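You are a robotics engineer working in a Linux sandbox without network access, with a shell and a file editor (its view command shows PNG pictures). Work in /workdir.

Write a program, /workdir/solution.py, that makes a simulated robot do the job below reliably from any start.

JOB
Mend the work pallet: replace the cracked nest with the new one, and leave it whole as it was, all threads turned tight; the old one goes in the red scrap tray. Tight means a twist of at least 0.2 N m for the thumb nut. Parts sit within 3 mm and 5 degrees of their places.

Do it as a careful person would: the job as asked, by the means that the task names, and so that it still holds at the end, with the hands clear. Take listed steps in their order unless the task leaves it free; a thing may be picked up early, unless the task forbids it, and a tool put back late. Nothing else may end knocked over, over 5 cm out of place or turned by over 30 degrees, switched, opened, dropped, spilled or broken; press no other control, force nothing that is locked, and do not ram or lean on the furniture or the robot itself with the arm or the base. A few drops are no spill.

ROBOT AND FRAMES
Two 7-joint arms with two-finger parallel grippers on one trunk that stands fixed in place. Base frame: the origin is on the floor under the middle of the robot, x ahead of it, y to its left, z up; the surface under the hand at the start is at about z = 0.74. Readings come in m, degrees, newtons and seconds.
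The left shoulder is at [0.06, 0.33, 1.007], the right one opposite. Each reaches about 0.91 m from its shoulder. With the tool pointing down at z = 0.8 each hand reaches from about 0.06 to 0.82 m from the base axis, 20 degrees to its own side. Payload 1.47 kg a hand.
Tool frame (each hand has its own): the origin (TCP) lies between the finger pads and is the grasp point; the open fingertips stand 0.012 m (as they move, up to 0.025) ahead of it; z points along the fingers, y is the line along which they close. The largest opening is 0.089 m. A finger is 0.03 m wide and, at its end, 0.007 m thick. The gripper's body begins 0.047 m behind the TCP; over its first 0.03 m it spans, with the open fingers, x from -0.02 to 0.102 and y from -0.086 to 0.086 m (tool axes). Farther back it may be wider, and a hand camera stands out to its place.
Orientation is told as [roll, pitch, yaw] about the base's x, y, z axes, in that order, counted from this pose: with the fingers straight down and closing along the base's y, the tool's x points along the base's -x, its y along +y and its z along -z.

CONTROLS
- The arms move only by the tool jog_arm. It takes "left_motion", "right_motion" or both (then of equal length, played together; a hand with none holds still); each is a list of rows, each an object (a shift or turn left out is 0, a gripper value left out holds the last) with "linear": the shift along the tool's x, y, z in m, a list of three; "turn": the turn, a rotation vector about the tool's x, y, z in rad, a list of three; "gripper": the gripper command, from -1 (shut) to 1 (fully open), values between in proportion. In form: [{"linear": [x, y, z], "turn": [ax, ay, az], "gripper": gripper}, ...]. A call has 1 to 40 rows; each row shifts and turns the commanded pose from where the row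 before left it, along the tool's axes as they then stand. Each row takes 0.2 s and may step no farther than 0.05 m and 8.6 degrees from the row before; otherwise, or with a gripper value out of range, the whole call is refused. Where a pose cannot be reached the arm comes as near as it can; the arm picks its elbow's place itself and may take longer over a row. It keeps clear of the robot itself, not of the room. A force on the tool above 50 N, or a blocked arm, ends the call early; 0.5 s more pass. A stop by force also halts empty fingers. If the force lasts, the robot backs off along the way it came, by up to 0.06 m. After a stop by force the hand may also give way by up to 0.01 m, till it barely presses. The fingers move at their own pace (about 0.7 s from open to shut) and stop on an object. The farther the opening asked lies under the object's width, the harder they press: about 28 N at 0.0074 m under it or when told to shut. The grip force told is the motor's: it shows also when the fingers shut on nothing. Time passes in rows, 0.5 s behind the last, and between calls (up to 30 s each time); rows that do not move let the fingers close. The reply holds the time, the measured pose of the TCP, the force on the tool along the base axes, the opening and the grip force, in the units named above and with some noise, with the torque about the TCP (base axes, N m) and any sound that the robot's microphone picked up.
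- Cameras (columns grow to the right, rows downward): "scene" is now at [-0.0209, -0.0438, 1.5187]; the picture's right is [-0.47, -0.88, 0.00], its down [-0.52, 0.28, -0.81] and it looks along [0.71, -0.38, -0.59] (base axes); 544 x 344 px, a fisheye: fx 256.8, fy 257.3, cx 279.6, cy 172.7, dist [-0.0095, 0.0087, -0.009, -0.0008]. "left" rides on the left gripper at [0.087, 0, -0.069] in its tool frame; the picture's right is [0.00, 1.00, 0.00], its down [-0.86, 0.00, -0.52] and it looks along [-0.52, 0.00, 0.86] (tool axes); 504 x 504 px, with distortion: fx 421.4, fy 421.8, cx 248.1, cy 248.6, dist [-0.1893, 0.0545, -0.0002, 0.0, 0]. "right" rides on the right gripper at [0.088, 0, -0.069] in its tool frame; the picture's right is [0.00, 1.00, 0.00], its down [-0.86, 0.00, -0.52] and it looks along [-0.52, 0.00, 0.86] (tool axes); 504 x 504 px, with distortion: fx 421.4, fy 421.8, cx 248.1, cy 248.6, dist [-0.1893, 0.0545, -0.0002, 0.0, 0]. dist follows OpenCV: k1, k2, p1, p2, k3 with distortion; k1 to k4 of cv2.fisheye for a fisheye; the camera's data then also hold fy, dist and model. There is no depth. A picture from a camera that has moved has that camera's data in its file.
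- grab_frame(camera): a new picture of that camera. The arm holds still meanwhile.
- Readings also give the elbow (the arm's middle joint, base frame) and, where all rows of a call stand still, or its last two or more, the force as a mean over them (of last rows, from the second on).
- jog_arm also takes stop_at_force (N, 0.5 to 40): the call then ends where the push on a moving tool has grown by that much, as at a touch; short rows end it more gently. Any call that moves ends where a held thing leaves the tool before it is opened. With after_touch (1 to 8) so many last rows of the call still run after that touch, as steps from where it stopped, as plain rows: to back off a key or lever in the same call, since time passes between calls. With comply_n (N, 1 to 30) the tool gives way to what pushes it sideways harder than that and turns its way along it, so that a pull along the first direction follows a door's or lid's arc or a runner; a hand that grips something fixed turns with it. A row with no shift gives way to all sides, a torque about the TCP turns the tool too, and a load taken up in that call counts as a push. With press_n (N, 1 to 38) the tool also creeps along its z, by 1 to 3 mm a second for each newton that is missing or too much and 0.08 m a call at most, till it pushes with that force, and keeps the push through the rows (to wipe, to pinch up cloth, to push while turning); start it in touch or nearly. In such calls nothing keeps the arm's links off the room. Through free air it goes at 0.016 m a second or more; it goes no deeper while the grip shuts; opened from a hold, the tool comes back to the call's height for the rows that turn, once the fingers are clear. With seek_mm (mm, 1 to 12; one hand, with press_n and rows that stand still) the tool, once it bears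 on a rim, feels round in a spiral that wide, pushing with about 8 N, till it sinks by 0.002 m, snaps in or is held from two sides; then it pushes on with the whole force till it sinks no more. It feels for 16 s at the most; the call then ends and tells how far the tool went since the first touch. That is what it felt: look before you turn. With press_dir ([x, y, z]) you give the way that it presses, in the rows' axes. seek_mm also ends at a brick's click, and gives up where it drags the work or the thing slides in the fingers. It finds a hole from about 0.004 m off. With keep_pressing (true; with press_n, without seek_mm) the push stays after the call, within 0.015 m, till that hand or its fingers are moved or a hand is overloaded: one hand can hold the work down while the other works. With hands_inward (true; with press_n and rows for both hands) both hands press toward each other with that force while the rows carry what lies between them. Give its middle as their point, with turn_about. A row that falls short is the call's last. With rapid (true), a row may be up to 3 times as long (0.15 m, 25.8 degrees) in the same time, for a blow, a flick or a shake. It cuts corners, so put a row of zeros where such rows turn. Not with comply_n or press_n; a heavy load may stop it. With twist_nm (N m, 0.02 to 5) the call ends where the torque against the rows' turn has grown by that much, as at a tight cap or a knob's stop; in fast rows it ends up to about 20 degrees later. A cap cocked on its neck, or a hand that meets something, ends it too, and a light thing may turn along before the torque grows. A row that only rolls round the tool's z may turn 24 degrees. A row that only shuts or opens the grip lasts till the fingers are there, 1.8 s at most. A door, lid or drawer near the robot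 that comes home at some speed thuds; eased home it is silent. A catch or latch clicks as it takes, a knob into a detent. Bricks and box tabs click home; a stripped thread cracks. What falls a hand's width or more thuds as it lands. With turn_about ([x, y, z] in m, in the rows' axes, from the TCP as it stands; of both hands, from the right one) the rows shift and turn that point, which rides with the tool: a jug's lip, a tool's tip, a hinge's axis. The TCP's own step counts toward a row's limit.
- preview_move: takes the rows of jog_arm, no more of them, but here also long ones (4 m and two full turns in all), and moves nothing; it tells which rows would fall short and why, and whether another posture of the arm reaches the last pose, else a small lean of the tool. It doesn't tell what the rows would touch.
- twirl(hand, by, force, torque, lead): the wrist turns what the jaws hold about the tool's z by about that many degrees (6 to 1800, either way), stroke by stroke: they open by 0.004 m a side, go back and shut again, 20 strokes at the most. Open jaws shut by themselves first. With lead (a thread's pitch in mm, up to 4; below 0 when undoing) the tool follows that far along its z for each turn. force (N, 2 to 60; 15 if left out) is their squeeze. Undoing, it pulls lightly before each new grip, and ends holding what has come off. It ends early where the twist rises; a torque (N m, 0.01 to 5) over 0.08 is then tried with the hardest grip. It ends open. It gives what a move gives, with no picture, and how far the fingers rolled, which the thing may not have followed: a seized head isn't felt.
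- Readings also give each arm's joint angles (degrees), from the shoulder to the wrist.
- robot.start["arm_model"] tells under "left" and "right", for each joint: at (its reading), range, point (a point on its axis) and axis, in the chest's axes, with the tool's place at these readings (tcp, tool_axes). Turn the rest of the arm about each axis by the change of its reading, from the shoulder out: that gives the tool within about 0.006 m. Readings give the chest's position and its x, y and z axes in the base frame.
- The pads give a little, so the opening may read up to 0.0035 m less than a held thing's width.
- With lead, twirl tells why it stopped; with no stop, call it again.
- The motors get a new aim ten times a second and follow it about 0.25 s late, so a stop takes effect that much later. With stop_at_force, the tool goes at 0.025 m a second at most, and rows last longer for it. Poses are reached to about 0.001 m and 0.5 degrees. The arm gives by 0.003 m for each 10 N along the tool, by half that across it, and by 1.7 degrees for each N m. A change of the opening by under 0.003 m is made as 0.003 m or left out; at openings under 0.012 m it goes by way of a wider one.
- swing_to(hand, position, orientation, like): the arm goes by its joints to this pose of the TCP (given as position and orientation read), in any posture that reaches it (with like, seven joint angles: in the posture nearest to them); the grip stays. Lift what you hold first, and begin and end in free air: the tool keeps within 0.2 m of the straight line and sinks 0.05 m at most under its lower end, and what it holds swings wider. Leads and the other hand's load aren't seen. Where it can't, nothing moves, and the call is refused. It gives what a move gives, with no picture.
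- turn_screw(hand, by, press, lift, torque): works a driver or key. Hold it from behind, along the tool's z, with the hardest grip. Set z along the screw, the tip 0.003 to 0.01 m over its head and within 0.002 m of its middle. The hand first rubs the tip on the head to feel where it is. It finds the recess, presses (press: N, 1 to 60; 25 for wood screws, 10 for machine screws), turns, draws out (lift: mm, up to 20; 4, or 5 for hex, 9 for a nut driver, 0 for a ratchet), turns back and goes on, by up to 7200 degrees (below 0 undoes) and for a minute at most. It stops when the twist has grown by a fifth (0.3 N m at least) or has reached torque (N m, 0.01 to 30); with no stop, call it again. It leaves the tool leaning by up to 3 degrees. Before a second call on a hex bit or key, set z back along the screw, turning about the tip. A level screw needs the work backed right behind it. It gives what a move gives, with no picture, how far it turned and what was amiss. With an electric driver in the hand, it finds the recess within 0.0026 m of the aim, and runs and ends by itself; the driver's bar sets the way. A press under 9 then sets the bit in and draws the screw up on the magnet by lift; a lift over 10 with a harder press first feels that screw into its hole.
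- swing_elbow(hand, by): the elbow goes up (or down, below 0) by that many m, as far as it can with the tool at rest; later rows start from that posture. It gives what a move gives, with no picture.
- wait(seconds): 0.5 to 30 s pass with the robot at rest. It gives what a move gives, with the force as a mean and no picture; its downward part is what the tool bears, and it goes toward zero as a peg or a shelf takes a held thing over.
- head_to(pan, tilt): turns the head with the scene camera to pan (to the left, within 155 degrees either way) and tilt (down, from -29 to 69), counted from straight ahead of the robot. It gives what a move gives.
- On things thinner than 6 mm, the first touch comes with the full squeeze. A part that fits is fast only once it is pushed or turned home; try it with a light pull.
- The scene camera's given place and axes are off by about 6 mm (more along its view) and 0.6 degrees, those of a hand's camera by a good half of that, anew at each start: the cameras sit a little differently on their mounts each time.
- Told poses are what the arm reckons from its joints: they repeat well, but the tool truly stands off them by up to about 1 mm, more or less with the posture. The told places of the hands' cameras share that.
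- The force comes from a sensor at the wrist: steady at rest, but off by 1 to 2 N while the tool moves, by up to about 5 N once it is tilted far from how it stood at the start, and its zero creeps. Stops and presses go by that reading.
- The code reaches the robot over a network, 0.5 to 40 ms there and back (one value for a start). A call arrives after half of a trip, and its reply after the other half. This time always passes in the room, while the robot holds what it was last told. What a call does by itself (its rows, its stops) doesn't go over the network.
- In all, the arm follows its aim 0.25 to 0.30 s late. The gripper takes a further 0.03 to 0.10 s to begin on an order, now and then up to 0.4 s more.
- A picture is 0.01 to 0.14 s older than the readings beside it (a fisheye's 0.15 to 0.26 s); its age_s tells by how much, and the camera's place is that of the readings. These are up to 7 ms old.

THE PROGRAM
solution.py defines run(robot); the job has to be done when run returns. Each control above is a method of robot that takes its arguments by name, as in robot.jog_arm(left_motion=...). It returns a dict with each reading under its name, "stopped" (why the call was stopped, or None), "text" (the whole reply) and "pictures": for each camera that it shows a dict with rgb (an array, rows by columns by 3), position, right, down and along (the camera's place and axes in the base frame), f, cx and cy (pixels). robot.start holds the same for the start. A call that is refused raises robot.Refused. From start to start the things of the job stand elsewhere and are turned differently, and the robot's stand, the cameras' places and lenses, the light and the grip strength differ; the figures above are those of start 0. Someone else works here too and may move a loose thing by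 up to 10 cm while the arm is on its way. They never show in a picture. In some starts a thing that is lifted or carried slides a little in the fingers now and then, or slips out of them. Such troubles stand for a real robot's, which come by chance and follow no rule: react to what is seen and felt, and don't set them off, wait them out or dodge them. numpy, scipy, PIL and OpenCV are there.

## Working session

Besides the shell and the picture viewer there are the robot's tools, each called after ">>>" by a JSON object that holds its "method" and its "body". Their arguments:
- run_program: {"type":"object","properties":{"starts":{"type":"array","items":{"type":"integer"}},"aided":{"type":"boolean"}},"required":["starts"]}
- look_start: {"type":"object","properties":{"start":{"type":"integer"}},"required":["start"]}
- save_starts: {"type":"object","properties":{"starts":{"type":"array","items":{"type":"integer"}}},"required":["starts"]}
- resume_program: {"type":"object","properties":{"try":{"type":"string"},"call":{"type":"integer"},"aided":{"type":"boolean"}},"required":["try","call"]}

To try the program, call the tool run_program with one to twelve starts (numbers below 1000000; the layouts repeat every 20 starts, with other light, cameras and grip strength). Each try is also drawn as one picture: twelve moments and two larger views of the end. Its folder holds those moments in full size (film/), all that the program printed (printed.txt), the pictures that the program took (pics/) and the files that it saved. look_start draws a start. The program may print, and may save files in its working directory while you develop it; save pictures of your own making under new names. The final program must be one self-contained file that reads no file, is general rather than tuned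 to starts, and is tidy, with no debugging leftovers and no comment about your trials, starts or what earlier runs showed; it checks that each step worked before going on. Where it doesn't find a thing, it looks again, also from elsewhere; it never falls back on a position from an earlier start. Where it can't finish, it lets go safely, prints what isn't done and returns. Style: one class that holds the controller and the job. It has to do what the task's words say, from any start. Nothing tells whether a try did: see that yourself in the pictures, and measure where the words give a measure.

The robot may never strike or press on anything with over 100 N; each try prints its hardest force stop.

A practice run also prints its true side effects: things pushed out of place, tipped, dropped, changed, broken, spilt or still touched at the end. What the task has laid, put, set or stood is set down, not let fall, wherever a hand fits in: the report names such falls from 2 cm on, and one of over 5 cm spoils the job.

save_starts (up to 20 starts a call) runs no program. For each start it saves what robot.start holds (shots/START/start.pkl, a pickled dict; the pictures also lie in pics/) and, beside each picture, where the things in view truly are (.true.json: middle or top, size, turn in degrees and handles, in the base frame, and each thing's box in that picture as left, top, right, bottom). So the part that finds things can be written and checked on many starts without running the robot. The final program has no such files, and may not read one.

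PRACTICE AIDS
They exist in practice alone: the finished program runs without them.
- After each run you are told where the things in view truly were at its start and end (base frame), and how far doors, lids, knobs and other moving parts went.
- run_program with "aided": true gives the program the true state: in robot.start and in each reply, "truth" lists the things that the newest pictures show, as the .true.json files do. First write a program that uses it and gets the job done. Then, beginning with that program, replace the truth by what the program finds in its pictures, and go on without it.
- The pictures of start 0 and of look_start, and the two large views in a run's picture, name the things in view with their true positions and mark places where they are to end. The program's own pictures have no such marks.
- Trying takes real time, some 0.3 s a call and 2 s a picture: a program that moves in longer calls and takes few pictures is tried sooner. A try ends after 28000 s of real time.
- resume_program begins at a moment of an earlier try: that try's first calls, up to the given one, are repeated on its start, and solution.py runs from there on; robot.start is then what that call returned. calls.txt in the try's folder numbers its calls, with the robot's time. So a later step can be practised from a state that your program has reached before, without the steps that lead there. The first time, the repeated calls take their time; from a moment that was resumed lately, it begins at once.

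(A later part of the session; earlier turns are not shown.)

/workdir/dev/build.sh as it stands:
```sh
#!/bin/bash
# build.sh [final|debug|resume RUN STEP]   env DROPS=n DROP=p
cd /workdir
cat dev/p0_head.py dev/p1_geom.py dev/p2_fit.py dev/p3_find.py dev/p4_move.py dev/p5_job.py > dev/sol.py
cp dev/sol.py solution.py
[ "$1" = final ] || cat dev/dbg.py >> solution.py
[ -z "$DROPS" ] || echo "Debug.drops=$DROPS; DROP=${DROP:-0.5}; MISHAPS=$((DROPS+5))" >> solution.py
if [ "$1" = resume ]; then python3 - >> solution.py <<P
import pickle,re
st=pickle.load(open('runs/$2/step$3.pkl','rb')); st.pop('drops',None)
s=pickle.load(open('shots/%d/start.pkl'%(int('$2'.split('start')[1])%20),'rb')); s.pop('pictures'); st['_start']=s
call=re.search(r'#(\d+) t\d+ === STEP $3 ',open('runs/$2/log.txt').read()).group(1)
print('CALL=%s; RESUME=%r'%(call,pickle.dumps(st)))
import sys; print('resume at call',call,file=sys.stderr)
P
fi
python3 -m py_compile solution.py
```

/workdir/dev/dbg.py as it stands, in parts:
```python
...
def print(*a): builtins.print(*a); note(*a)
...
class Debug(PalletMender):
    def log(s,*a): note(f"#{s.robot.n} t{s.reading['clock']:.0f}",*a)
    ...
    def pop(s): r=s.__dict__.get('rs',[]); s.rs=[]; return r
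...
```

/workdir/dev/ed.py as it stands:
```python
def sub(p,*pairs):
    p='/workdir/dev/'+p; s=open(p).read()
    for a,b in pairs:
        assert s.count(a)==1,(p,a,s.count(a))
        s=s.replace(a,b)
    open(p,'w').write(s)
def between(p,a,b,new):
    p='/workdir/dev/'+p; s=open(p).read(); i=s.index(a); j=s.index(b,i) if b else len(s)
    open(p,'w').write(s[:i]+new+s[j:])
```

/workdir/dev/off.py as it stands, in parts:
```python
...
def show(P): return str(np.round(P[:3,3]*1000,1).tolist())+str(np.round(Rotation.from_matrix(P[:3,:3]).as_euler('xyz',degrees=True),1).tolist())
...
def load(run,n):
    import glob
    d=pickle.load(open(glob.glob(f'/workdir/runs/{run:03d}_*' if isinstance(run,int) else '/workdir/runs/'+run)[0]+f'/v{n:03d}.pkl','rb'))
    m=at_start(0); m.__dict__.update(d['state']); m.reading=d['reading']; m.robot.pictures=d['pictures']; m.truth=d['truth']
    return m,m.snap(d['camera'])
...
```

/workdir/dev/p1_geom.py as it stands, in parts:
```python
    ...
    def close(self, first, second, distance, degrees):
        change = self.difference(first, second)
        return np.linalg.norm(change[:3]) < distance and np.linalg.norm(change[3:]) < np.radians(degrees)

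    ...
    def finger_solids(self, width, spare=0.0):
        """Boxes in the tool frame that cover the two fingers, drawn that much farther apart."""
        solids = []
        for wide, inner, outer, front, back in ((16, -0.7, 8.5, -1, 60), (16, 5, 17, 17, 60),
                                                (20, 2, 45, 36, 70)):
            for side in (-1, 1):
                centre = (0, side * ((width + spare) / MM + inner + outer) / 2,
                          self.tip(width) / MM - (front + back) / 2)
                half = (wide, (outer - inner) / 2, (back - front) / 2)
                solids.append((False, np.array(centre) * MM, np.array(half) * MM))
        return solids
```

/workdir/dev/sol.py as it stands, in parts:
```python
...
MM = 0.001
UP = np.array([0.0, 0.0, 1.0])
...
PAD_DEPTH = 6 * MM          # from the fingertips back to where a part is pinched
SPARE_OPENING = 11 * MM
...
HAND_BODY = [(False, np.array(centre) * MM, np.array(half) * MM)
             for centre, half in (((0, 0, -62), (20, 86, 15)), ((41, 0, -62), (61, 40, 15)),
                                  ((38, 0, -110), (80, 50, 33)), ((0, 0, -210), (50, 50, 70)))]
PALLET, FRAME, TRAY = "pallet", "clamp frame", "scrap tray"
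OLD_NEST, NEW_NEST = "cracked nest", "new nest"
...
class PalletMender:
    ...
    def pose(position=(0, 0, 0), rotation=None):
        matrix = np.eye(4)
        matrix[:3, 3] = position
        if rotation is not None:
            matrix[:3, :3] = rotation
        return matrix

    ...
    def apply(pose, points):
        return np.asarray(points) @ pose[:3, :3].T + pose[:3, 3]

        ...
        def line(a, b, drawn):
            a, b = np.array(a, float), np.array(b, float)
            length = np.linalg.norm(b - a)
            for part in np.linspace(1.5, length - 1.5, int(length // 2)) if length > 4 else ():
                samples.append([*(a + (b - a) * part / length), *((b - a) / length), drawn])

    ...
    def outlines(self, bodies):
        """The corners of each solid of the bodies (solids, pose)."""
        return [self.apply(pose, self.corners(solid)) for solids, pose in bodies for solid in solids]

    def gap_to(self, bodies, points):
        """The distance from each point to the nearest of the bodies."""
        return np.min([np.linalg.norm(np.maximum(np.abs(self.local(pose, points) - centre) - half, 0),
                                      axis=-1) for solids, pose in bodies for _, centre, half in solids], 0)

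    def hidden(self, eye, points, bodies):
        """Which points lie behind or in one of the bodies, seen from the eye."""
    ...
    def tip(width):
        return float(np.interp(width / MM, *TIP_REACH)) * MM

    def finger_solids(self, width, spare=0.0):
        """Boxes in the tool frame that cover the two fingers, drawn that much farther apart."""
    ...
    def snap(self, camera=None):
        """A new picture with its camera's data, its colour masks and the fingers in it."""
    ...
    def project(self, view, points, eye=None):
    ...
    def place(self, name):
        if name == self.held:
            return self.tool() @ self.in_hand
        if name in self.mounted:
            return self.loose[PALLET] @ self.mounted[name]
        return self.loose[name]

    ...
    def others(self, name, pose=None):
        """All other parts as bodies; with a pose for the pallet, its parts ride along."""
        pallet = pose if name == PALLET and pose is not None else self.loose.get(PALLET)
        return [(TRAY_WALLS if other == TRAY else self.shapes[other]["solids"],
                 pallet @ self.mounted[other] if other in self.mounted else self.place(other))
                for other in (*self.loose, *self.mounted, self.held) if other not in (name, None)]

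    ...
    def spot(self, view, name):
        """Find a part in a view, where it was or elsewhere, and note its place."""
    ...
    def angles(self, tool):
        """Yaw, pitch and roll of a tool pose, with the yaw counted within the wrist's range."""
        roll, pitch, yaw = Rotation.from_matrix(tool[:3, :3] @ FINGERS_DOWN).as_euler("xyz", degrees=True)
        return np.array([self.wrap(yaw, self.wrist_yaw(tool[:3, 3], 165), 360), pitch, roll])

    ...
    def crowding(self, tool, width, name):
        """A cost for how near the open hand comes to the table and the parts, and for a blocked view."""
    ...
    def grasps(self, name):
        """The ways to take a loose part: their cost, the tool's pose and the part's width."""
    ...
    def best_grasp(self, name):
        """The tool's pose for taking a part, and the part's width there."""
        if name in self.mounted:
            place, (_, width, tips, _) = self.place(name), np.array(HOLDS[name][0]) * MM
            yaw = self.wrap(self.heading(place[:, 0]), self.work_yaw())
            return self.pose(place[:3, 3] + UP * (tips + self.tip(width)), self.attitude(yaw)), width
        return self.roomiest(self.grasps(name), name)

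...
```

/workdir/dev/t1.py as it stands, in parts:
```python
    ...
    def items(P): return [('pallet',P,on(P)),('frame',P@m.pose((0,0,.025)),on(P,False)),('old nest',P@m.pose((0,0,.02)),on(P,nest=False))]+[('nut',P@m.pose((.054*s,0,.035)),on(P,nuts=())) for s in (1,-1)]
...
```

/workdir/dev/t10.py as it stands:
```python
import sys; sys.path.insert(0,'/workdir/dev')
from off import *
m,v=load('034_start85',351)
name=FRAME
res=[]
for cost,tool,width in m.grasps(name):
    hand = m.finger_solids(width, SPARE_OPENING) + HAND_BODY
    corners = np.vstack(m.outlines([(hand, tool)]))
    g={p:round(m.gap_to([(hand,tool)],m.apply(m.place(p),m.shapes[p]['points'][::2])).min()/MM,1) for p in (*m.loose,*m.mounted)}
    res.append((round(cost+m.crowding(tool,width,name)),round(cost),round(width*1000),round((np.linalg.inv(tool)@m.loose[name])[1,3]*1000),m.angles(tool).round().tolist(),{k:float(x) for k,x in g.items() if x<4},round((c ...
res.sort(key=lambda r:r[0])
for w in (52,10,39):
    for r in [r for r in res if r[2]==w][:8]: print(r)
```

>>> {"method": "run_program", "body": {"starts": [304,308], "aided": true}}

```text
start 304: the program ran to its end; ended at 431 s after 253 calls; force stops 0; side effects: none; picture: runs/038_start304/film.png
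truly, at the start (base frame, m): number four pallet middle [0.442, 0.118, 0.763], turned -136.0 degrees; new nest middle [0.435, 0.286, 0.755], turned -72.0 degrees; clamp frame middle [0.442, 0.118, 0.77], turned -136.0 degrees; thumb nut middle [0.481, 0.155, 0.787], turned -136.0 degrees; thumb nut middle [0.403, 0.08, 0.787], turned -136.0 degrees; cracked nest middle [0.442, 0.118, 0.775], turned -136.0 degrees; red scrap tray top [0.506, -0.058, 0.744], turned 179.0 degrees; red scrap tray middle [0.506, -0.058, 0.755], turned 179.0 degrees; pallet leaflet middle [0.698, 0.163, 0.873], turned -90.0 degrees
truly, at the end (base frame, m): number four pallet middle [0.439, 0.12, 0.763], turned -137.0 degrees; new nest middle [0.439, 0.12, 0.775], turned -137.0 degrees; clamp frame middle [0.389, 0.413, 0.745], turned -136.0 degrees; thumb nut middle [0.37, 0.224, 0.752], turned -71.0 degrees; thumb nut middle [0.32, 0.04, 0.752], turned 15.0 degrees; cracked nest middle [0.508, -0.058, 0.759], turned -136.0 degrees; red scrap tray top [0.506, -0.058, 0.744], turned 179.0 degrees; red scrap tray middle [0.506, -0.058, 0.755], turned 179.0 degrees; pallet leaflet middle [0.698, 0.163, 0.873], turned -90.0 degrees
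Mishap: the new nest slipped out of the fingers.

start 308: the program ran to its end; ended at 420 s after 228 calls; force stops 0; side effects: none; picture: runs/038_start308/film.png
truly, at the start (base frame, m): number four pallet middle [0.33, 0.121, 0.763], turned -100.0 degrees; new nest middle [0.443, 0.105, 0.755], turned -100.0 degrees; clamp frame middle [0.33, 0.121, 0.77], turned -100.0 degrees; thumb nut middle [0.339, 0.174, 0.787], turned -100.0 degrees; thumb nut middle [0.321, 0.068, 0.787], turned -100.0 degrees; cracked nest middle [0.33, 0.121, 0.775], turned -100.0 degrees; red scrap tray top [0.421, -0.089, 0.744], turned 180.0 degrees; red scrap tray middle [0.421, -0.089, 0.755], turned 180.0 degrees; pallet leaflet middle [0.687, 0.147, 0.873], turned -95.0 degrees
truly, at the end (base frame, m): number four pallet middle [0.329, 0.119, 0.763], turned -99.0 degrees; new nest middle [0.329, 0.119, 0.775], turned -99.0 degrees; clamp frame middle [0.398, 0.341, 0.745], turned -99.0 degrees; thumb nut middle [0.282, -0.09, 0.752], turned -129.0 degrees; thumb nut middle [0.281, -0.007, 0.752], turned 28.0 degrees; cracked nest middle [0.422, -0.089, 0.759], turned -129.0 degrees; red scrap tray top [0.421, -0.089, 0.744], turned -180.0 degrees; red scrap tray middle [0.421, -0.089, 0.755], turned -180.0 degrees; pallet leaflet middle [0.687, 0.147, 0.873], turned -95.0 degrees
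```

```bash
cd /workdir; grep -n "def snap" -A22 dev/p2_fit.py dev/p1_geom.py dev/p3_find.py | cut -d- -f3- | head -40; grep -n "def told_pose" -A6 dev/p*.py | cut -d- -f3-; grep -n "def spot(" -A28 dev/p3_find.py | cut -d- -f2-; sed -n 281,286p runs/037_start304/calls.txt;  sed -n 364,369p runs/037_start308/calls.txt; sed -n 255,260p runs/037_start304/calls.txt
```

```text
dev/p2_fit.py:7:    def snap(self, camera=None):
        """A new picture with its camera's data, its colour masks and the fingers in it."""
        camera = camera or self.hand
        picture = self.robot.grab_frame(camera=camera)["pictures"][camera]
        view = dict(picture, camera=camera, told=self.told_pose(picture), fingers=[])
        view["tool"] = self.tool()
        if camera in SIDES:
            view["tool"] = view["told"] @ np.linalg.inv(self.mount[camera])
            view["fingers"] = [(self.finger_solids(self.width), view["tool"])]
        smooth = cv2.GaussianBlur(np.asarray(picture["rgb"], np.float32), (0, 0), 0.6)
        view["smooth"] = smooth
        view["grain"] = 0.5 + 2 * float(np.median(np.abs(np.diff(smooth, axis=1))))
        rgb = cv2.GaussianBlur(smooth, (0, 0), 0.6) + 4
        light = rgb.mean(2)
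        plain = (light >= np.median(light)) & (np.ptp(rgb, axis=2) < 0.3 * rgb.max(2))
        white = np.median(rgb[plain], 0) if plain.any() else np.full(3, light.max())
        red, green, blue = np.moveaxis(np.log(rgb / white), 2, 0)
        warm, yellow = red - green, green - blue
        view["light"] = light / white.mean()
        view["glare"] = light > max(0.95 * light.max(), 1.1 * white.mean())
        lit = view["light"] > 0.12
        brass = lit & (yellow > 0.45) & (warm < 0.6)
        view["colour"] = {
dev/p2_fit.py:3:    def told_pose(self, picture):
        axes = np.array([picture["right"], picture["down"], picture["along"]], float).T
        return self.pose(picture["position"], Rotation.from_matrix(axes).as_matrix())

    def snap(self, camera=None):
        """A new picture with its camera's data, its colour masks and the fingers in it."""
        camera = camera or self.hand
136:    def spot(self, view, name):
        """Find a part in a view, where it was or elsewhere, and note its place."""
        if name in self.mounted:
            if not self.spot(view, PALLET):
                return False
            freedom = (0.3 * MM, 0.3 * MM, 5 * MM, 0, 0, 0) if name in NUTS else None
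            pose, rating = self.rate(view, name, self.place(name), freedom, reaches=(8, 5, 3, 2))
            if rating > 0.45:
                self.mounted[name] = np.linalg.inv(self.loose[PALLET]) @ pose
            return rating > 0.45
        rated = [self.rate(view, name, self.loose[name])]
        if rated[0][1] < 0.75 or name == TRAY:
            elsewhere = [self.rate(view, name, guess) for guess in self.guesses(view, name)]
            rated += [pair for pair in elsewhere if name == PALLET or not self.overlaps(name, pair[0])]
        pose, rating = max(rated, key=lambda pair: pair[1])
        if rating > 0.55:
            self.loose[name] = pose
        return rating > 0.55

    def overlaps(self, name, pose):
        """Whether the part would stand inside the table or another part."""
        points = self.apply(pose, self.shapes[name]["points"]) + 0.007 * UP
        return points[:, 2].min() < self.table or (self.gap_to(self.others(name), points) == 0).mean() > 0.1

    def look(self, target, distance, slack=35):
        """A picture of the target from that far, with the fingers pointing down."""
        tool = self.pose(rotation=self.attitude(self.wrist_yaw(target, slack)))
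        tool[:3, 3] = target - self.apply(tool @ self.mount[self.hand], UP * distance)
        self.travel(self.in_the_clear(tool), exact=False)
281 482.0 s swing_to
282 483.1 s jog_arm
283 485.5 s swing_to
284 486.6 s jog_arm
285 486.7 s grab_frame
286 488.1 s jog_arm
364 617.1 s jog_arm
365 617.1 s grab_frame
366 619.5 s jog_arm
367 619.6 s grab_frame
368 622.0 s jog_arm
369 622.0 s grab_frame
255 437.0 s grab_frame
256 439.6 s jog_arm
257 442.9 s jog_arm
258 443.0 s grab_frame
259 444.0 s jog_arm
260 446.0 s jog_arm
```

```bash
cd /workdir; cat > dev/t11.py <<'E'
import sys,glob; sys.path.insert(0,'/workdir/dev')
from off import *
for s,n in ((304,275),(308,358)):
    last=int(sorted(glob.glob(f'runs/038_start{s}/v*.pkl'))[-1][-7:-4])
    m,v=load(f'038_start{s}',last)
    p=json.load(open(f'runs/037_start{s}/pics/{n}_left.json')); p['rgb']=cv2.imread(f'runs/037_start{s}/pics/{n}_left.png')[...,::-1].copy()
    m.robot.pictures={'left':p}; m.reading['left_gripper_width']=0.07
    m.mounted.pop(NEW_NEST); m.loose[NEW_NEST]=m.pose((0.4,0.2,m.table))
    v=m.snap('left'); print(m.spot(v,PALLET),m.spot(v,NEW_NEST),show(np.linalg.inv(m.loose[PALLET])@m.loose[NEW_NEST]))
    name=NEW_NEST; m.tried=[]
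    for k in range(5):
        tool,width=m.best_grasp(name); m.tried.append(tool); print('  try',round(width*1000),m.angles(tool).round(),show(np.linalg.inv(tool)@m.loose[name]),round(m.crowding(tool,width,name)))
    res=[]
    for cost,tool,width in m.grasps(name):
        hand = m.finger_solids(width, SPARE_OPENING) + HAND_BODY
        corners = np.vstack(m.outlines([(hand, tool)]))
        g={p:round(m.gap_to([(hand,tool)],m.apply(m.place(p),m.shapes[p]['points'][::2])).min()/MM,1) for p in (*m.loose,*m.mounted)}
        unseen = m.hidden((tool @ m.mount[m.hand])[:3, 3], m.apply(tool, [UP * (m.tip(width) - PAD_DEPTH)]), m.others(name))[0]
        res.append((round(cost+m.crowding(tool,width,name)),round(cost),round(width*1000),m.angles(tool).round().tolist(),{k:float(x) for k,x in g.items() if x<4},round(float(m.gap_to(m.others(name), corners).min()/MM),1),bool(unseen)))
    res.sort(key=lambda r:r[0])
    for w in (32,56):
        for r in [r for r in res if r[2]==w][:3]: print(r)
        print(min([r for r in res if r[2]==w],key=lambda r:r[1]))
E
python3 dev/t11.py
```

```text
True True [51.5, 83.5, 0.0][0.0, 0.0, 0.5]
  try 32 [44.  0.  0.] [0.0, -0.0, 35.9][180.0, 0.0, 180.0] 20
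  try 32 [224.   0.   0.] [0.0, -0.0, 35.9][180.0, 0.0, 0.0] 20
  try 32 [44.  0.  0.] [5.0, -0.0, 35.9][180.0, 0.0, 180.0] 20
  try 32 [44.  0.  0.] [-5.0, -0.0, 35.9][180.0, 0.0, 180.0] 37
  try 56 [134.   0.   0.] [0.0, -0.0, 32.7][-180.0, 0.0, -90.0] 0
(35, 15, 32, [44.0, 0.0, 0.0], {'pallet': 3.0}, 3.0, False)
(59, 39, 32, [224.0, 0.0, 0.0], {'pallet': 3.0}, 3.0, False)
(65, 45, 32, [44.0, 0.0, 0.0], {'pallet': 3.0}, 3.0, False)
(35, 15, 32, [44.0, 0.0, 0.0], {'pallet': 3.0}, 3.0, False)
(82, 82, 56, [134.0, 0.0, 0.0], {}, 10.6, False)
(112, 112, 56, [134.0, 0.0, 0.0], {}, 12.1, False)
(112, 112, 56, [134.0, 0.0, 0.0], {}, 6.2, False)
(82, 82, 56, [134.0, 0.0, 0.0], {}, 10.6, False)
True True [0.5, -82.8, 0.0][0.0, 0.0, 4.7]
  try 32 [85.  0.  0.] [0.0, 0.0, 35.9][180.0, 0.0, 180.0] 49
  try 32 [85.  0.  0.] [-5.0, 0.0, 35.9][180.0, 0.0, 180.0] 38
  try 56 [-5.  0.  0.] [0.0, 0.0, 32.7][180.0, 0.0, 90.0] 0
  try 32 [85.  0.  0.] [-9.0, 0.0, 35.9][180.0, 0.0, 180.0] 32
  try 32 [85.  0.  0.] [5.0, 0.0, 35.9][180.0, 0.0, 180.0] 56
(55, 6, 32, [85.0, 0.0, 0.0], {'pallet': 1.6}, 1.6, False)
(74, 36, 32, [85.0, 0.0, 0.0], {'pallet': 2.2}, 2.0, False)
(92, 36, 32, [85.0, 0.0, 0.0], {'pallet': 1.2}, 1.2, False)
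(55, 6, 32, [85.0, 0.0, 0.0], {'pallet': 1.6}, 1.6, False)
(91, 91, 56, [-5.0, 0.0, 0.0], {}, 13.0, False)
(103, 103, 56, [175.0, 0.0, 0.0], {}, 13.0, False)
(121, 121, 56, [-5.0, 0.0, 0.0], {}, 8.3, False)
(91, 91, 56, [-5.0, 0.0, 0.0], {}, 13.0, False)
```

```bash
cd /workdir; python3 - <<'E'
import sys,re; sys.path.insert(0,'/workdir/dev')
from off import *
run='038_start308'; log=open(f'runs/{run}/log.txt').read()
n=int(re.findall(r'#(\d+) t\d+ spot new nest',log)[-1]); m,v=load(run,n); print(m.width)
S=3
im=cv2.resize((255*(v['rgb'][...,::-1]/255.)**0.5).astype(np.uint8),None,fx=S,fy=S,interpolation=cv2.INTER_CUBIC); raw=im.copy()
for (d,c,h),col in zip(m.finger_solids(m.width),[(0,0,255)]*2+[(0,255,0)]*2+[(255,0,0)]*2):
    if c[1]>0: continue
    cs=np.array(list(itertools.product((-1,1),repeat=3)))
    px=(m.project(v,m.apply(v['tool'],c+cs*h))+.5)*S-.5
    for i in range(8):
        for j in range(i):
            if (cs[i]!=cs[j]).sum()==1: cv2.line(im,tuple(px[i].round().astype(int)),tuple(px[j].round().astype(int)),col,1)
cv2.imwrite('/tmp/a.png',im[800:,150:-150])
E
```

```text
0.0431
```

View /tmp/a.png

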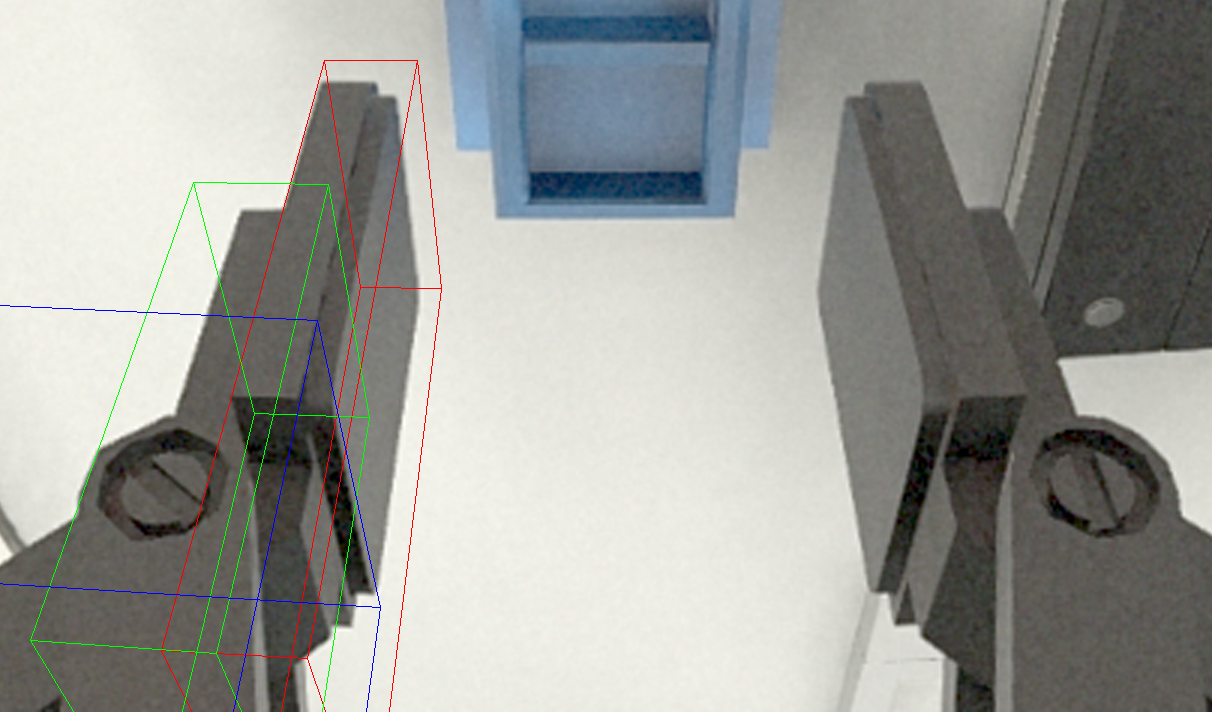

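```bash
cd /workdir; python3 - <<'E'
import sys; sys.path.insert(0,'dev')
from ed import *
sub('p1_geom.py',("(16, 5, 17, 17, 60)","(10, 5, 17.5, 9, 60)"))
sub('p5_job.py',
("""                cost += self.crowding(tool, width, name) \\
                    + 250 * sum(self.close(tool, tried, 4 * MM, 15) for tried in self.tried)
""","""                cost += self.crowding(tool, width, name) + 125 * sum(
                    self.close(tool, tried, near * MM, 15) for tried in self.tried for near in (4, 12))
"""))
E
DROPS=3 DROP=0.6 dev/build.sh debug; echo "ONLY=(NEW_NEST,OLD_NEST); MISHAPS=14" >> solution.py; python3 dev/t11.py | grep "try\|True True"; python3 dev/t10.py | tail -8 | head -2
```

```text
True True [51.5, 83.5, 0.0][0.0, 0.0, 0.5]
  try 56 [134.   0.   0.] [0.0, -0.0, 32.7][-180.0, 0.0, -90.0] 0
  try 56 [134.   0.   0.] [-5.0, -0.0, 32.7][-180.0, 0.0, -90.0] 0
  try 56 [134.   0.   0.] [9.0, -0.0, 32.7][-180.0, 0.0, -90.0] 7
  try 32 [44.  0.  0.] [0.0, -0.0, 40.9][180.0, 0.0, 180.0] 80
  try 32 [224.   0.   0.] [0.0, -0.0, 40.9][180.0, 0.0, 0.0] 80
True True [0.5, -82.8, 0.0][0.0, 0.0, 4.7]
  try 56 [-5.  0.  0.] [0.0, 0.0, 32.7][180.0, 0.0, 90.0] 0
  try 56 [175.   0.   0.] [0.0, -0.0, 32.7][180.0, 0.0, -90.0] 0
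  try 56 [-5.  0.  0.] [-5.0, 0.0, 32.7][180.0, 0.0, 90.0] 0
  try 56 [175.   0.   0.] [-5.0, -0.0, 32.7][180.0, 0.0, -90.0] 0
  try 56 [-5.  0.  0.] [9.0, 0.0, 32.7][180.0, 0.0, 90.0] 0
(444, 406, 39, 48, [137.0, 30.0, -0.0], {'pallet': 3.2, 'clamp frame': 0.6}, np.float64(6.9))
(455, 400, 39, -48, [137.0, 0.0, -0.0], {'pallet': 2.3, 'clamp frame': 0.4}, np.float64(13.8))
```

>>> {"method": "run_program", "body": {"starts": [132,133,134,135,136,137,138,139,140,143,144,148], "aided": true}}

```text
start 132: the program ran to its end; ended at 848 s after 517 calls; force stops 0; side effects: none; picture: runs/039_start132/film.png
truly, at the start (base frame, m): number four pallet middle [0.463, 0.13, 0.763], turned -76.0 degrees; new nest middle [0.44, -0.02, 0.755], turned -58.0 degrees; clamp frame middle [0.463, 0.13, 0.77], turned -76.0 degrees; thumb nut middle [0.45, 0.183, 0.787], turned -76.0 degrees; thumb nut middle [0.475, 0.078, 0.787], turned -76.0 degrees; cracked nest middle [0.463, 0.13, 0.775], turned -76.0 degrees; red scrap tray top [0.499, -0.173, 0.744], turned 85.0 degrees; red scrap tray middle [0.499, -0.173, 0.755], turned 85.0 degrees; pallet leaflet middle [0.771, -0.018, 0.873], turned -97.0 degrees
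truly, at the end (base frame, m): number four pallet middle [0.478, 0.141, 0.763], turned -81.0 degrees; new nest middle [0.478, 0.141, 0.775], turned -81.0 degrees; clamp frame middle [0.478, 0.142, 0.77], turned -80.0 degrees; thumb nut middle [0.469, 0.194, 0.787], turned -59.0 degrees; thumb nut middle [0.487, 0.088, 0.787], turned -50.0 degrees; cracked nest middle [0.501, -0.172, 0.759], turned -76.0 degrees; red scrap tray top [0.499, -0.173, 0.744], turned 85.0 degrees
Mishap: the cracked nest was dropped (feel).
The first thumb nut is tight at 0.28 N m.
The second thumb nut is tight at 0.31 N m.
The pallet is mended.

start 133: the program ran to its end; ended at 1183 s after 720 calls; force stops 0; side effects: none; picture: runs/039_start133/film.png
truly, at the start (base frame, m): number four pallet middle [0.414, 0.028, 0.763], turned -102.0 degrees; new nest middle [0.434, 0.225, 0.755], turned 109.0 degrees; clamp frame middle [0.414, 0.028, 0.77], turned -102.0 degrees; thumb nut middle [0.425, 0.08, 0.787], turned -102.0 degrees; thumb nut middle [0.402, -0.025, 0.787], turned -102.0 degrees; cracked nest middle [0.414, 0.028, 0.775], turned -102.0 degrees; red scrap tray top [0.51, -0.18, 0.744], turned -90.0 degrees; pallet leaflet middle [0.721, 0.114, 0.873], turned -101.0 degrees; red scrap tray middle [0.51, -0.18, 0.755], turned -90.0 degrees
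truly, at the end (base frame, m): number four pallet middle [0.423, 0.022, 0.763], turned -104.0 degrees; new nest middle [0.423, 0.021, 0.775], turned 76.0 degrees; clamp frame middle [0.423, 0.021, 0.77], turned -104.0 degrees; thumb nut middle [0.437, 0.074, 0.787], turned -85.0 degrees; thumb nut middle [0.41, -0.031, 0.787], turned -89.0 degrees; cracked nest middle [0.512, -0.179, 0.759], turned -71.0 degrees; red scrap tray top [0.51, -0.18, 0.744], turned -90.0 degrees
Mishap: the new nest was dropped.
Mishap: the fingers met something on the way to the new nest.
Mishap: the fingers met something on the way to the new nest.
Mishap: the new nest was dropped.
Mishap: the new nest was dropped.
Mishap: the new nest is not seen between the fingers.
The first thumb nut is tight at 0.31 N m.
The second thumb nut is tight at 0.32 N m.
The pallet is mended.

start 134: the program ran to its end; ended at 906 s after 534 calls; force stops 0; side effects: none; picture: runs/039_start134/film.png
truly, at the start (base frame, m): number four pallet middle [0.358, -0.014, 0.763], turned -68.0 degrees; new nest middle [0.403, 0.157, 0.755], turned 101.0 degrees; clamp frame middle [0.358, -0.014, 0.77], turned -68.0 degrees; thumb nut middle [0.337, 0.036, 0.787], turned -68.0 degrees; thumb nut middle [0.378, -0.064, 0.787], turned -68.0 degrees; cracked nest middle [0.358, -0.014, 0.775], turned -68.0 degrees; red scrap tray top [0.46, -0.28, 0.744], turned -90.0 degrees; red scrap tray middle [0.46, -0.28, 0.755], turned -90.0 degrees; pallet leaflet middle [0.711, -0.057, 0.873], turned -82.0 degrees
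truly, at the end (base frame, m): number four pallet middle [0.355, -0.019, 0.763], turned -71.0 degrees; new nest middle [0.354, -0.02, 0.775], turned 109.0 degrees; clamp frame middle [0.355, -0.02, 0.77], turned -71.0 degrees; thumb nut middle [0.337, 0.032, 0.787], turned -171.0 degrees; thumb nut middle [0.372, -0.07, 0.787], turned 71.0 degrees; cracked nest middle [0.461, -0.282, 0.759], turned -67.0 degrees; red scrap tray top [0.46, -0.28, 0.744], turned -90.0 degrees; red scrap tray middle [0.46, -0.28, 0.755], turned -90.0 degrees
Mishap: the cracked nest was dropped.
Mishap: the cracked nest was dropped (feel).
Mishap: the new nest was dropped.
The first thumb nut is tight at 0.31 N m.
The second thumb nut is tight at 0.30 N m.
The pallet is mended.

start 135: the program ran to its end; ended at 1173 s after 687 calls; force stops 1, the hardest at 55 N; side effects: none; picture: runs/039_start135/film.png
truly, at the start (base frame, m): number four pallet middle [0.433, -0.006, 0.763], turned -133.0 degrees; new nest middle [0.349, 0.223, 0.755], turned -100.0 degrees; clamp frame middle [0.433, -0.006, 0.77], turned -133.0 degrees; thumb nut middle [0.469, 0.034, 0.787], turned -133.0 degrees; thumb nut middle [0.396, -0.046, 0.787], turned -133.0 degrees; cracked nest middle [0.433, -0.006, 0.775], turned -133.0 degrees; red scrap tray top [0.46, -0.23, 0.744], turned -90.0 degrees; pallet leaflet middle [0.703, 0.127, 0.873], turned -76.0 degrees; red scrap tray middle [0.46, -0.23, 0.755], turned -90.0 degrees
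truly, at the end (base frame, m): number four pallet middle [0.447, 0.136, 0.763], turned -127.0 degrees; new nest middle [0.447, 0.136, 0.775], turned -128.0 degrees; clamp frame middle [0.448, 0.136, 0.77], turned -127.0 degrees; thumb nut middle [0.48, 0.179, 0.787], turned 16.0 degrees; thumb nut middle [0.415, 0.093, 0.787], turned 72.0 degrees; cracked nest middle [0.462, -0.231, 0.759], turned 108.0 degrees; red scrap tray top [0.46, -0.232, 0.744], turned -91.0 degrees
Mishap: the cracked nest was dropped.
Mishap: the cracked nest was dropped.
Mishap: the cracked nest was dropped (feel).
Mishap: the clamp frame slipped out of the fingers.
Mishap: the clamp frame is not seen clearly in the fingers.
Mishap: the first thumb nut does not sit home.
The first thumb nut is tight at 0.30 N m.
The second thumb nut is tight at 0.31 N m.
The pallet is mended.

start 136: the program ran to its end; ended at 992 s after 584 calls; force stops 0; side effects: none; picture: runs/039_start136/film.png
truly, at the start (base frame, m): number four pallet middle [0.335, 0.12, 0.763], turned -104.0 degrees; new nest middle [0.459, 0.073, 0.755], turned -176.0 degrees; clamp frame middle [0.335, 0.12, 0.77], turned -104.0 degrees; thumb nut middle [0.348, 0.172, 0.787], turned -104.0 degrees; thumb nut middle [0.322, 0.068, 0.787], turned -104.0 degrees; cracked nest middle [0.335, 0.12, 0.775], turned -104.0 degrees; red scrap tray top [0.46, -0.13, 0.744], turned -90.0 degrees; red scrap tray middle [0.46, -0.13, 0.755], turned -90.0 degrees; pallet leaflet middle [0.698, 0.062, 0.873], turned -94.0 degrees
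truly, at the end (base frame, m): number four pallet middle [0.341, 0.118, 0.763], turned -109.0 degrees; new nest middle [0.34, 0.118, 0.775], turned -109.0 degrees; clamp frame middle [0.341, 0.118, 0.77], turned -108.0 degrees; thumb nut middle [0.358, 0.169, 0.787], turned -84.0 degrees; thumb nut middle [0.323, 0.067, 0.787], turned -89.0 degrees; cracked nest middle [0.465, -0.134, 0.759], turned 46.0 degrees; red scrap tray top [0.462, -0.134, 0.744], turned -89.0 degrees; module tray middle [0.515, -0.735, 0.746], turned -90.0 degrees
Mishap: the cracked nest was dropped.
Mishap: the cracked nest was dropped.
Mishap: the cracked nest was dropped.
Mishap: the fingers met something on the way to the clamp frame.
The first thumb nut is tight at 0.30 N m.
The second thumb nut is tight at 0.31 N m.
The pallet is mended.

start 137: the program ran to its end; ended at 955 s after 575 calls; force stops 0; side effects: none; picture: runs/039_start137/film.png
truly, at the start (base frame, m): number four pallet middle [0.392, -0.003, 0.763], turned -84.0 degrees; new nest middle [0.457, 0.15, 0.755], turned 62.0 degrees; clamp frame middle [0.392, -0.003, 0.77], turned -84.0 degrees; thumb nut middle [0.386, 0.05, 0.787], turned -84.0 degrees; thumb nut middle [0.397, -0.057, 0.787], turned -84.0 degrees; cracked nest middle [0.392, -0.003, 0.775], turned -84.0 degrees; red scrap tray top [0.46, -0.23, 0.744], turned -90.0 degrees; red scrap tray middle [0.46, -0.23, 0.755], turned -90.0 degrees; pallet leaflet middle [0.694, 0.047, 0.873], turned -85.0 degrees
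truly, at the end (base frame, m): number four pallet middle [0.392, -0.008, 0.763], turned -89.0 degrees; new nest middle [0.392, -0.009, 0.775], turned 91.0 degrees; clamp frame middle [0.393, -0.009, 0.77], turned -89.0 degrees; thumb nut middle [0.391, 0.046, 0.787], turned -161.0 degrees; thumb nut middle [0.393, -0.062, 0.787], turned 164.0 degrees; cracked nest middle [0.462, -0.231, 0.759], turned -84.0 degrees; red scrap tray top [0.46, -0.23, 0.744], turned -90.0 degrees
Mishap: the new nest was dropped.
Mishap: the new nest was dropped (feel).
Mishap: the new nest was dropped.
The first thumb nut is tight at 0.27 N m.
The second thumb nut is tight at 0.29 N m.
The pallet is mended.

start 138: the program ran to its end; ended at 1303 s after 787 calls; force stops 0; side effects: none; picture: runs/039_start138/film.png
truly, at the start (base frame, m): number four pallet middle [0.429, 0.196, 0.763], turned -109.0 degrees; new nest middle [0.553, 0.351, 0.755], turned 86.0 degrees; clamp frame middle [0.429, 0.196, 0.77], turned -109.0 degrees; thumb nut middle [0.447, 0.247, 0.787], turned -109.0 degrees; thumb nut middle [0.411, 0.145, 0.787], turned -109.0 degrees; cracked nest middle [0.429, 0.196, 0.775], turned -109.0 degrees; red scrap tray top [0.525, -0.006, 0.744], turned -86.0 degrees; red scrap tray middle [0.525, -0.006, 0.755], turned -86.0 degrees; pallet leaflet middle [0.77, 0.09, 0.873], turned -78.0 degrees
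truly, at the end (base frame, m): number four pallet middle [0.439, 0.203, 0.763], turned -113.0 degrees; new nest middle [0.44, 0.203, 0.775], turned 67.0 degrees; clamp frame middle [0.44, 0.204, 0.77], turned -113.0 degrees; thumb nut middle [0.461, 0.253, 0.787], turned -67.0 degrees; thumb nut middle [0.418, 0.154, 0.787], turned -86.0 degrees; cracked nest middle [0.529, -0.007, 0.759], turned -109.0 degrees; red scrap tray top [0.525, -0.008, 0.744], turned -85.0 degrees
Mishap: the cracked nest was dropped.
Mishap: the cracked nest was dropped.
Mishap: the cracked nest was dropped (feel).
The first thumb nut is tight at 0.30 N m.
The second thumb nut is tight at 0.30 N m.
The pallet is mended.

start 139: the program ran to its end; ended at 910 s after 544 calls; force stops 0; side effects: none; picture: runs/039_start139/film.png
truly, at the start (base frame, m): number four pallet middle [0.34, 0.043, 0.763], turned -127.0 degrees; new nest middle [0.482, 0.188, 0.755], turned -108.0 degrees; clamp frame middle [0.34, 0.043, 0.77], turned -127.0 degrees; thumb nut middle [0.373, 0.086, 0.787], turned -127.0 degrees; thumb nut middle [0.308, 0.0, 0.787], turned -127.0 degrees; cracked nest middle [0.34, 0.043, 0.775], turned -127.0 degrees; red scrap tray top [0.46, -0.18, 0.744], turned -90.0 degrees; red scrap tray middle [0.46, -0.18, 0.755], turned -90.0 degrees; pallet leaflet middle [0.645, 0.093, 0.873], turned -92.0 degrees
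truly, at the end (base frame, m): number four pallet middle [0.335, 0.051, 0.763], turned -131.0 degrees; new nest middle [0.336, 0.051, 0.775], turned -131.0 degrees; clamp frame middle [0.336, 0.051, 0.77], turned -131.0 degrees; thumb nut middle [0.371, 0.092, 0.787], turned 40.0 degrees; thumb nut middle [0.3, 0.01, 0.787], turned -19.0 degrees; cracked nest middle [0.462, -0.18, 0.759], turned -159.0 degrees; red scrap tray top [0.46, -0.18, 0.744], turned -90.0 degrees
Mishap: the cracked nest was dropped (feel).
Mishap: the cracked nest was dropped (feel).
Mishap: the cracked nest was dropped.
The first thumb nut is tight at 0.32 N m.
The second thumb nut is tight at 0.31 N m.
The pallet is mended.

start 140: the program ran to its end; ended at 966 s after 556 calls; force stops 0; side effects: none; picture: runs/039_start140/film.png
truly, at the start (base frame, m): number four pallet middle [0.484, -0.024, 0.763], turned -112.0 degrees; new nest middle [0.665, 0.176, 0.755], turned -10.0 degrees; clamp frame middle [0.484, -0.024, 0.77], turned -112.0 degrees; thumb nut middle [0.504, 0.026, 0.787], turned -112.0 degrees; thumb nut middle [0.464, -0.074, 0.787], turned -112.0 degrees; cracked nest middle [0.484, -0.024, 0.775], turned -112.0 degrees; red scrap tray top [0.51, -0.28, 0.744], turned -90.0 degrees; red scrap tray middle [0.51, -0.28, 0.755], turned -90.0 degrees; pallet leaflet middle [0.758, -0.145, 0.873], turned -100.0 degrees
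truly, at the end (base frame, m): number four pallet middle [0.478, -0.024, 0.763], turned -112.0 degrees; new nest middle [0.478, -0.024, 0.775], turned -112.0 degrees; clamp frame middle [0.479, -0.024, 0.77], turned -112.0 degrees; thumb nut middle [0.499, 0.026, 0.787], turned 29.0 degrees; thumb nut middle [0.458, -0.074, 0.787], turned 23.0 degrees; cracked nest middle [0.513, -0.257, 0.759], turned -90.0 degrees; red scrap tray top [0.51, -0.28, 0.744], turned -90.0 degrees
Mishap: the cracked nest was dropped.
Mishap: the new nest was dropped.
Mishap: the new nest was dropped.
The first thumb nut is tight at 0.28 N m.
The second thumb nut is tight at 0.31 N m.
The pallet is mended.

start 143: the program ran to its end; ended at 802 s after 488 calls; force stops 0; side effects: none; picture: runs/039_start143/film.png
truly, at the start (base frame, m): number four pallet middle [0.526, -0.07, 0.763], turned -74.0 degrees; new nest middle [0.377, -0.06, 0.755], turned -54.0 degrees; clamp frame middle [0.526, -0.07, 0.77], turned -74.0 degrees; thumb nut middle [0.511, -0.018, 0.787], turned -74.0 degrees; thumb nut middle [0.541, -0.122, 0.787], turned -74.0 degrees; cracked nest middle [0.526, -0.07, 0.775], turned -74.0 degrees; red scrap tray top [0.51, -0.28, 0.744], turned -90.0 degrees; red scrap tray middle [0.51, -0.28, 0.755], turned -90.0 degrees; pallet leaflet middle [0.77, -0.058, 0.873], turned -108.0 degrees
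truly, at the end (base frame, m): number four pallet middle [0.534, -0.058, 0.763], turned -77.0 degrees; new nest middle [0.534, -0.058, 0.775], turned -77.0 degrees; clamp frame middle [0.535, -0.057, 0.77], turned -77.0 degrees; thumb nut middle [0.522, -0.005, 0.787], turned -124.0 degrees; thumb nut middle [0.546, -0.111, 0.787], turned -128.0 degrees; cracked nest middle [0.512, -0.279, 0.759], turned -73.0 degrees; red scrap tray top [0.51, -0.28, 0.744], turned -90.0 degrees
Mishap: the new nest was dropped (feel).
The first thumb nut is tight at 0.32 N m.
The second thumb nut is tight at 0.32 N m.
The pallet is mended.

start 144: the program ran to its end; ended at 897 s after 526 calls; force stops 0; side effects: none; picture: runs/039_start144/film.png
truly, at the start (base frame, m): number four pallet middle [0.442, 0.118, 0.763], turned -136.0 degrees; new nest middle [0.435, 0.286, 0.755], turned -72.0 degrees; clamp frame middle [0.442, 0.118, 0.77], turned -136.0 degrees; thumb nut middle [0.481, 0.155, 0.787], turned -136.0 degrees; thumb nut middle [0.403, 0.08, 0.787], turned -136.0 degrees; cracked nest middle [0.442, 0.118, 0.775], turned -136.0 degrees; red scrap tray top [0.506, -0.058, 0.744], turned 179.0 degrees; pallet leaflet middle [0.698, 0.163, 0.873], turned -90.0 degrees; red scrap tray middle [0.506, -0.058, 0.755], turned 179.0 degrees
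truly, at the end (base frame, m): number four pallet middle [0.446, 0.128, 0.763], turned -132.0 degrees; new nest middle [0.446, 0.128, 0.775], turned -132.0 degrees; clamp frame middle [0.447, 0.128, 0.77], turned -132.0 degrees; thumb nut middle [0.482, 0.168, 0.787], turned -111.0 degrees; thumb nut middle [0.41, 0.088, 0.787], turned -113.0 degrees; cracked nest middle [0.509, -0.066, 0.759], turned 134.0 degrees; red scrap tray top [0.506, -0.067, 0.744], turned -176.0 degrees
Mishap: the cracked nest was dropped.
Mishap: the cracked nest was dropped (feel).
Mishap: the new nest was dropped.
The first thumb nut is tight at 0.30 N m.
The second thumb nut is tight at 0.28 N m.
The pallet is mended.

start 148: the program ran to its end; ended at 1150 s after 674 calls; force stops 0; side effects: none; picture: runs/039_start148/film.png
truly, at the start (base frame, m): number four pallet middle [0.33, 0.121, 0.763], turned -100.0 degrees; new nest middle [0.443, 0.105, 0.755], turned -100.0 degrees; clamp frame middle [0.33, 0.121, 0.77], turned -100.0 degrees; thumb nut middle [0.339, 0.174, 0.787], turned -100.0 degrees; thumb nut middle [0.321, 0.068, 0.787], turned -100.0 degrees; cracked nest middle [0.33, 0.121, 0.775], turned -100.0 degrees; red scrap tray top [0.421, -0.089, 0.744], turned 180.0 degrees; red scrap tray middle [0.421, -0.089, 0.755], turned 180.0 degrees; pallet leaflet middle [0.687, 0.147, 0.873], turned -95.0 degrees
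truly, at the end (base frame, m): number four pallet middle [0.338, 0.123, 0.763], turned -92.0 degrees; new nest middle [0.337, 0.124, 0.775], turned -93.0 degrees; clamp frame middle [0.337, 0.124, 0.77], turned -92.0 degrees; thumb nut middle [0.34, 0.177, 0.787], turned 47.0 degrees; thumb nut middle [0.336, 0.069, 0.787], turned -71.0 degrees; cracked nest middle [0.424, -0.088, 0.759], turned -129.0 degrees; red scrap tray top [0.421, -0.089, 0.744], turned -180.0 degrees
Mishap: the cracked nest was dropped.
Mishap: the cracked nest was dropped.
Mishap: the cracked nest was dropped.
The first thumb nut is tight at 0.34 N m.
Mishap: the fingers did not close squarely on the second thumb nut.
The second thumb nut is tight at 0.30 N m.
The pallet is mended.
```

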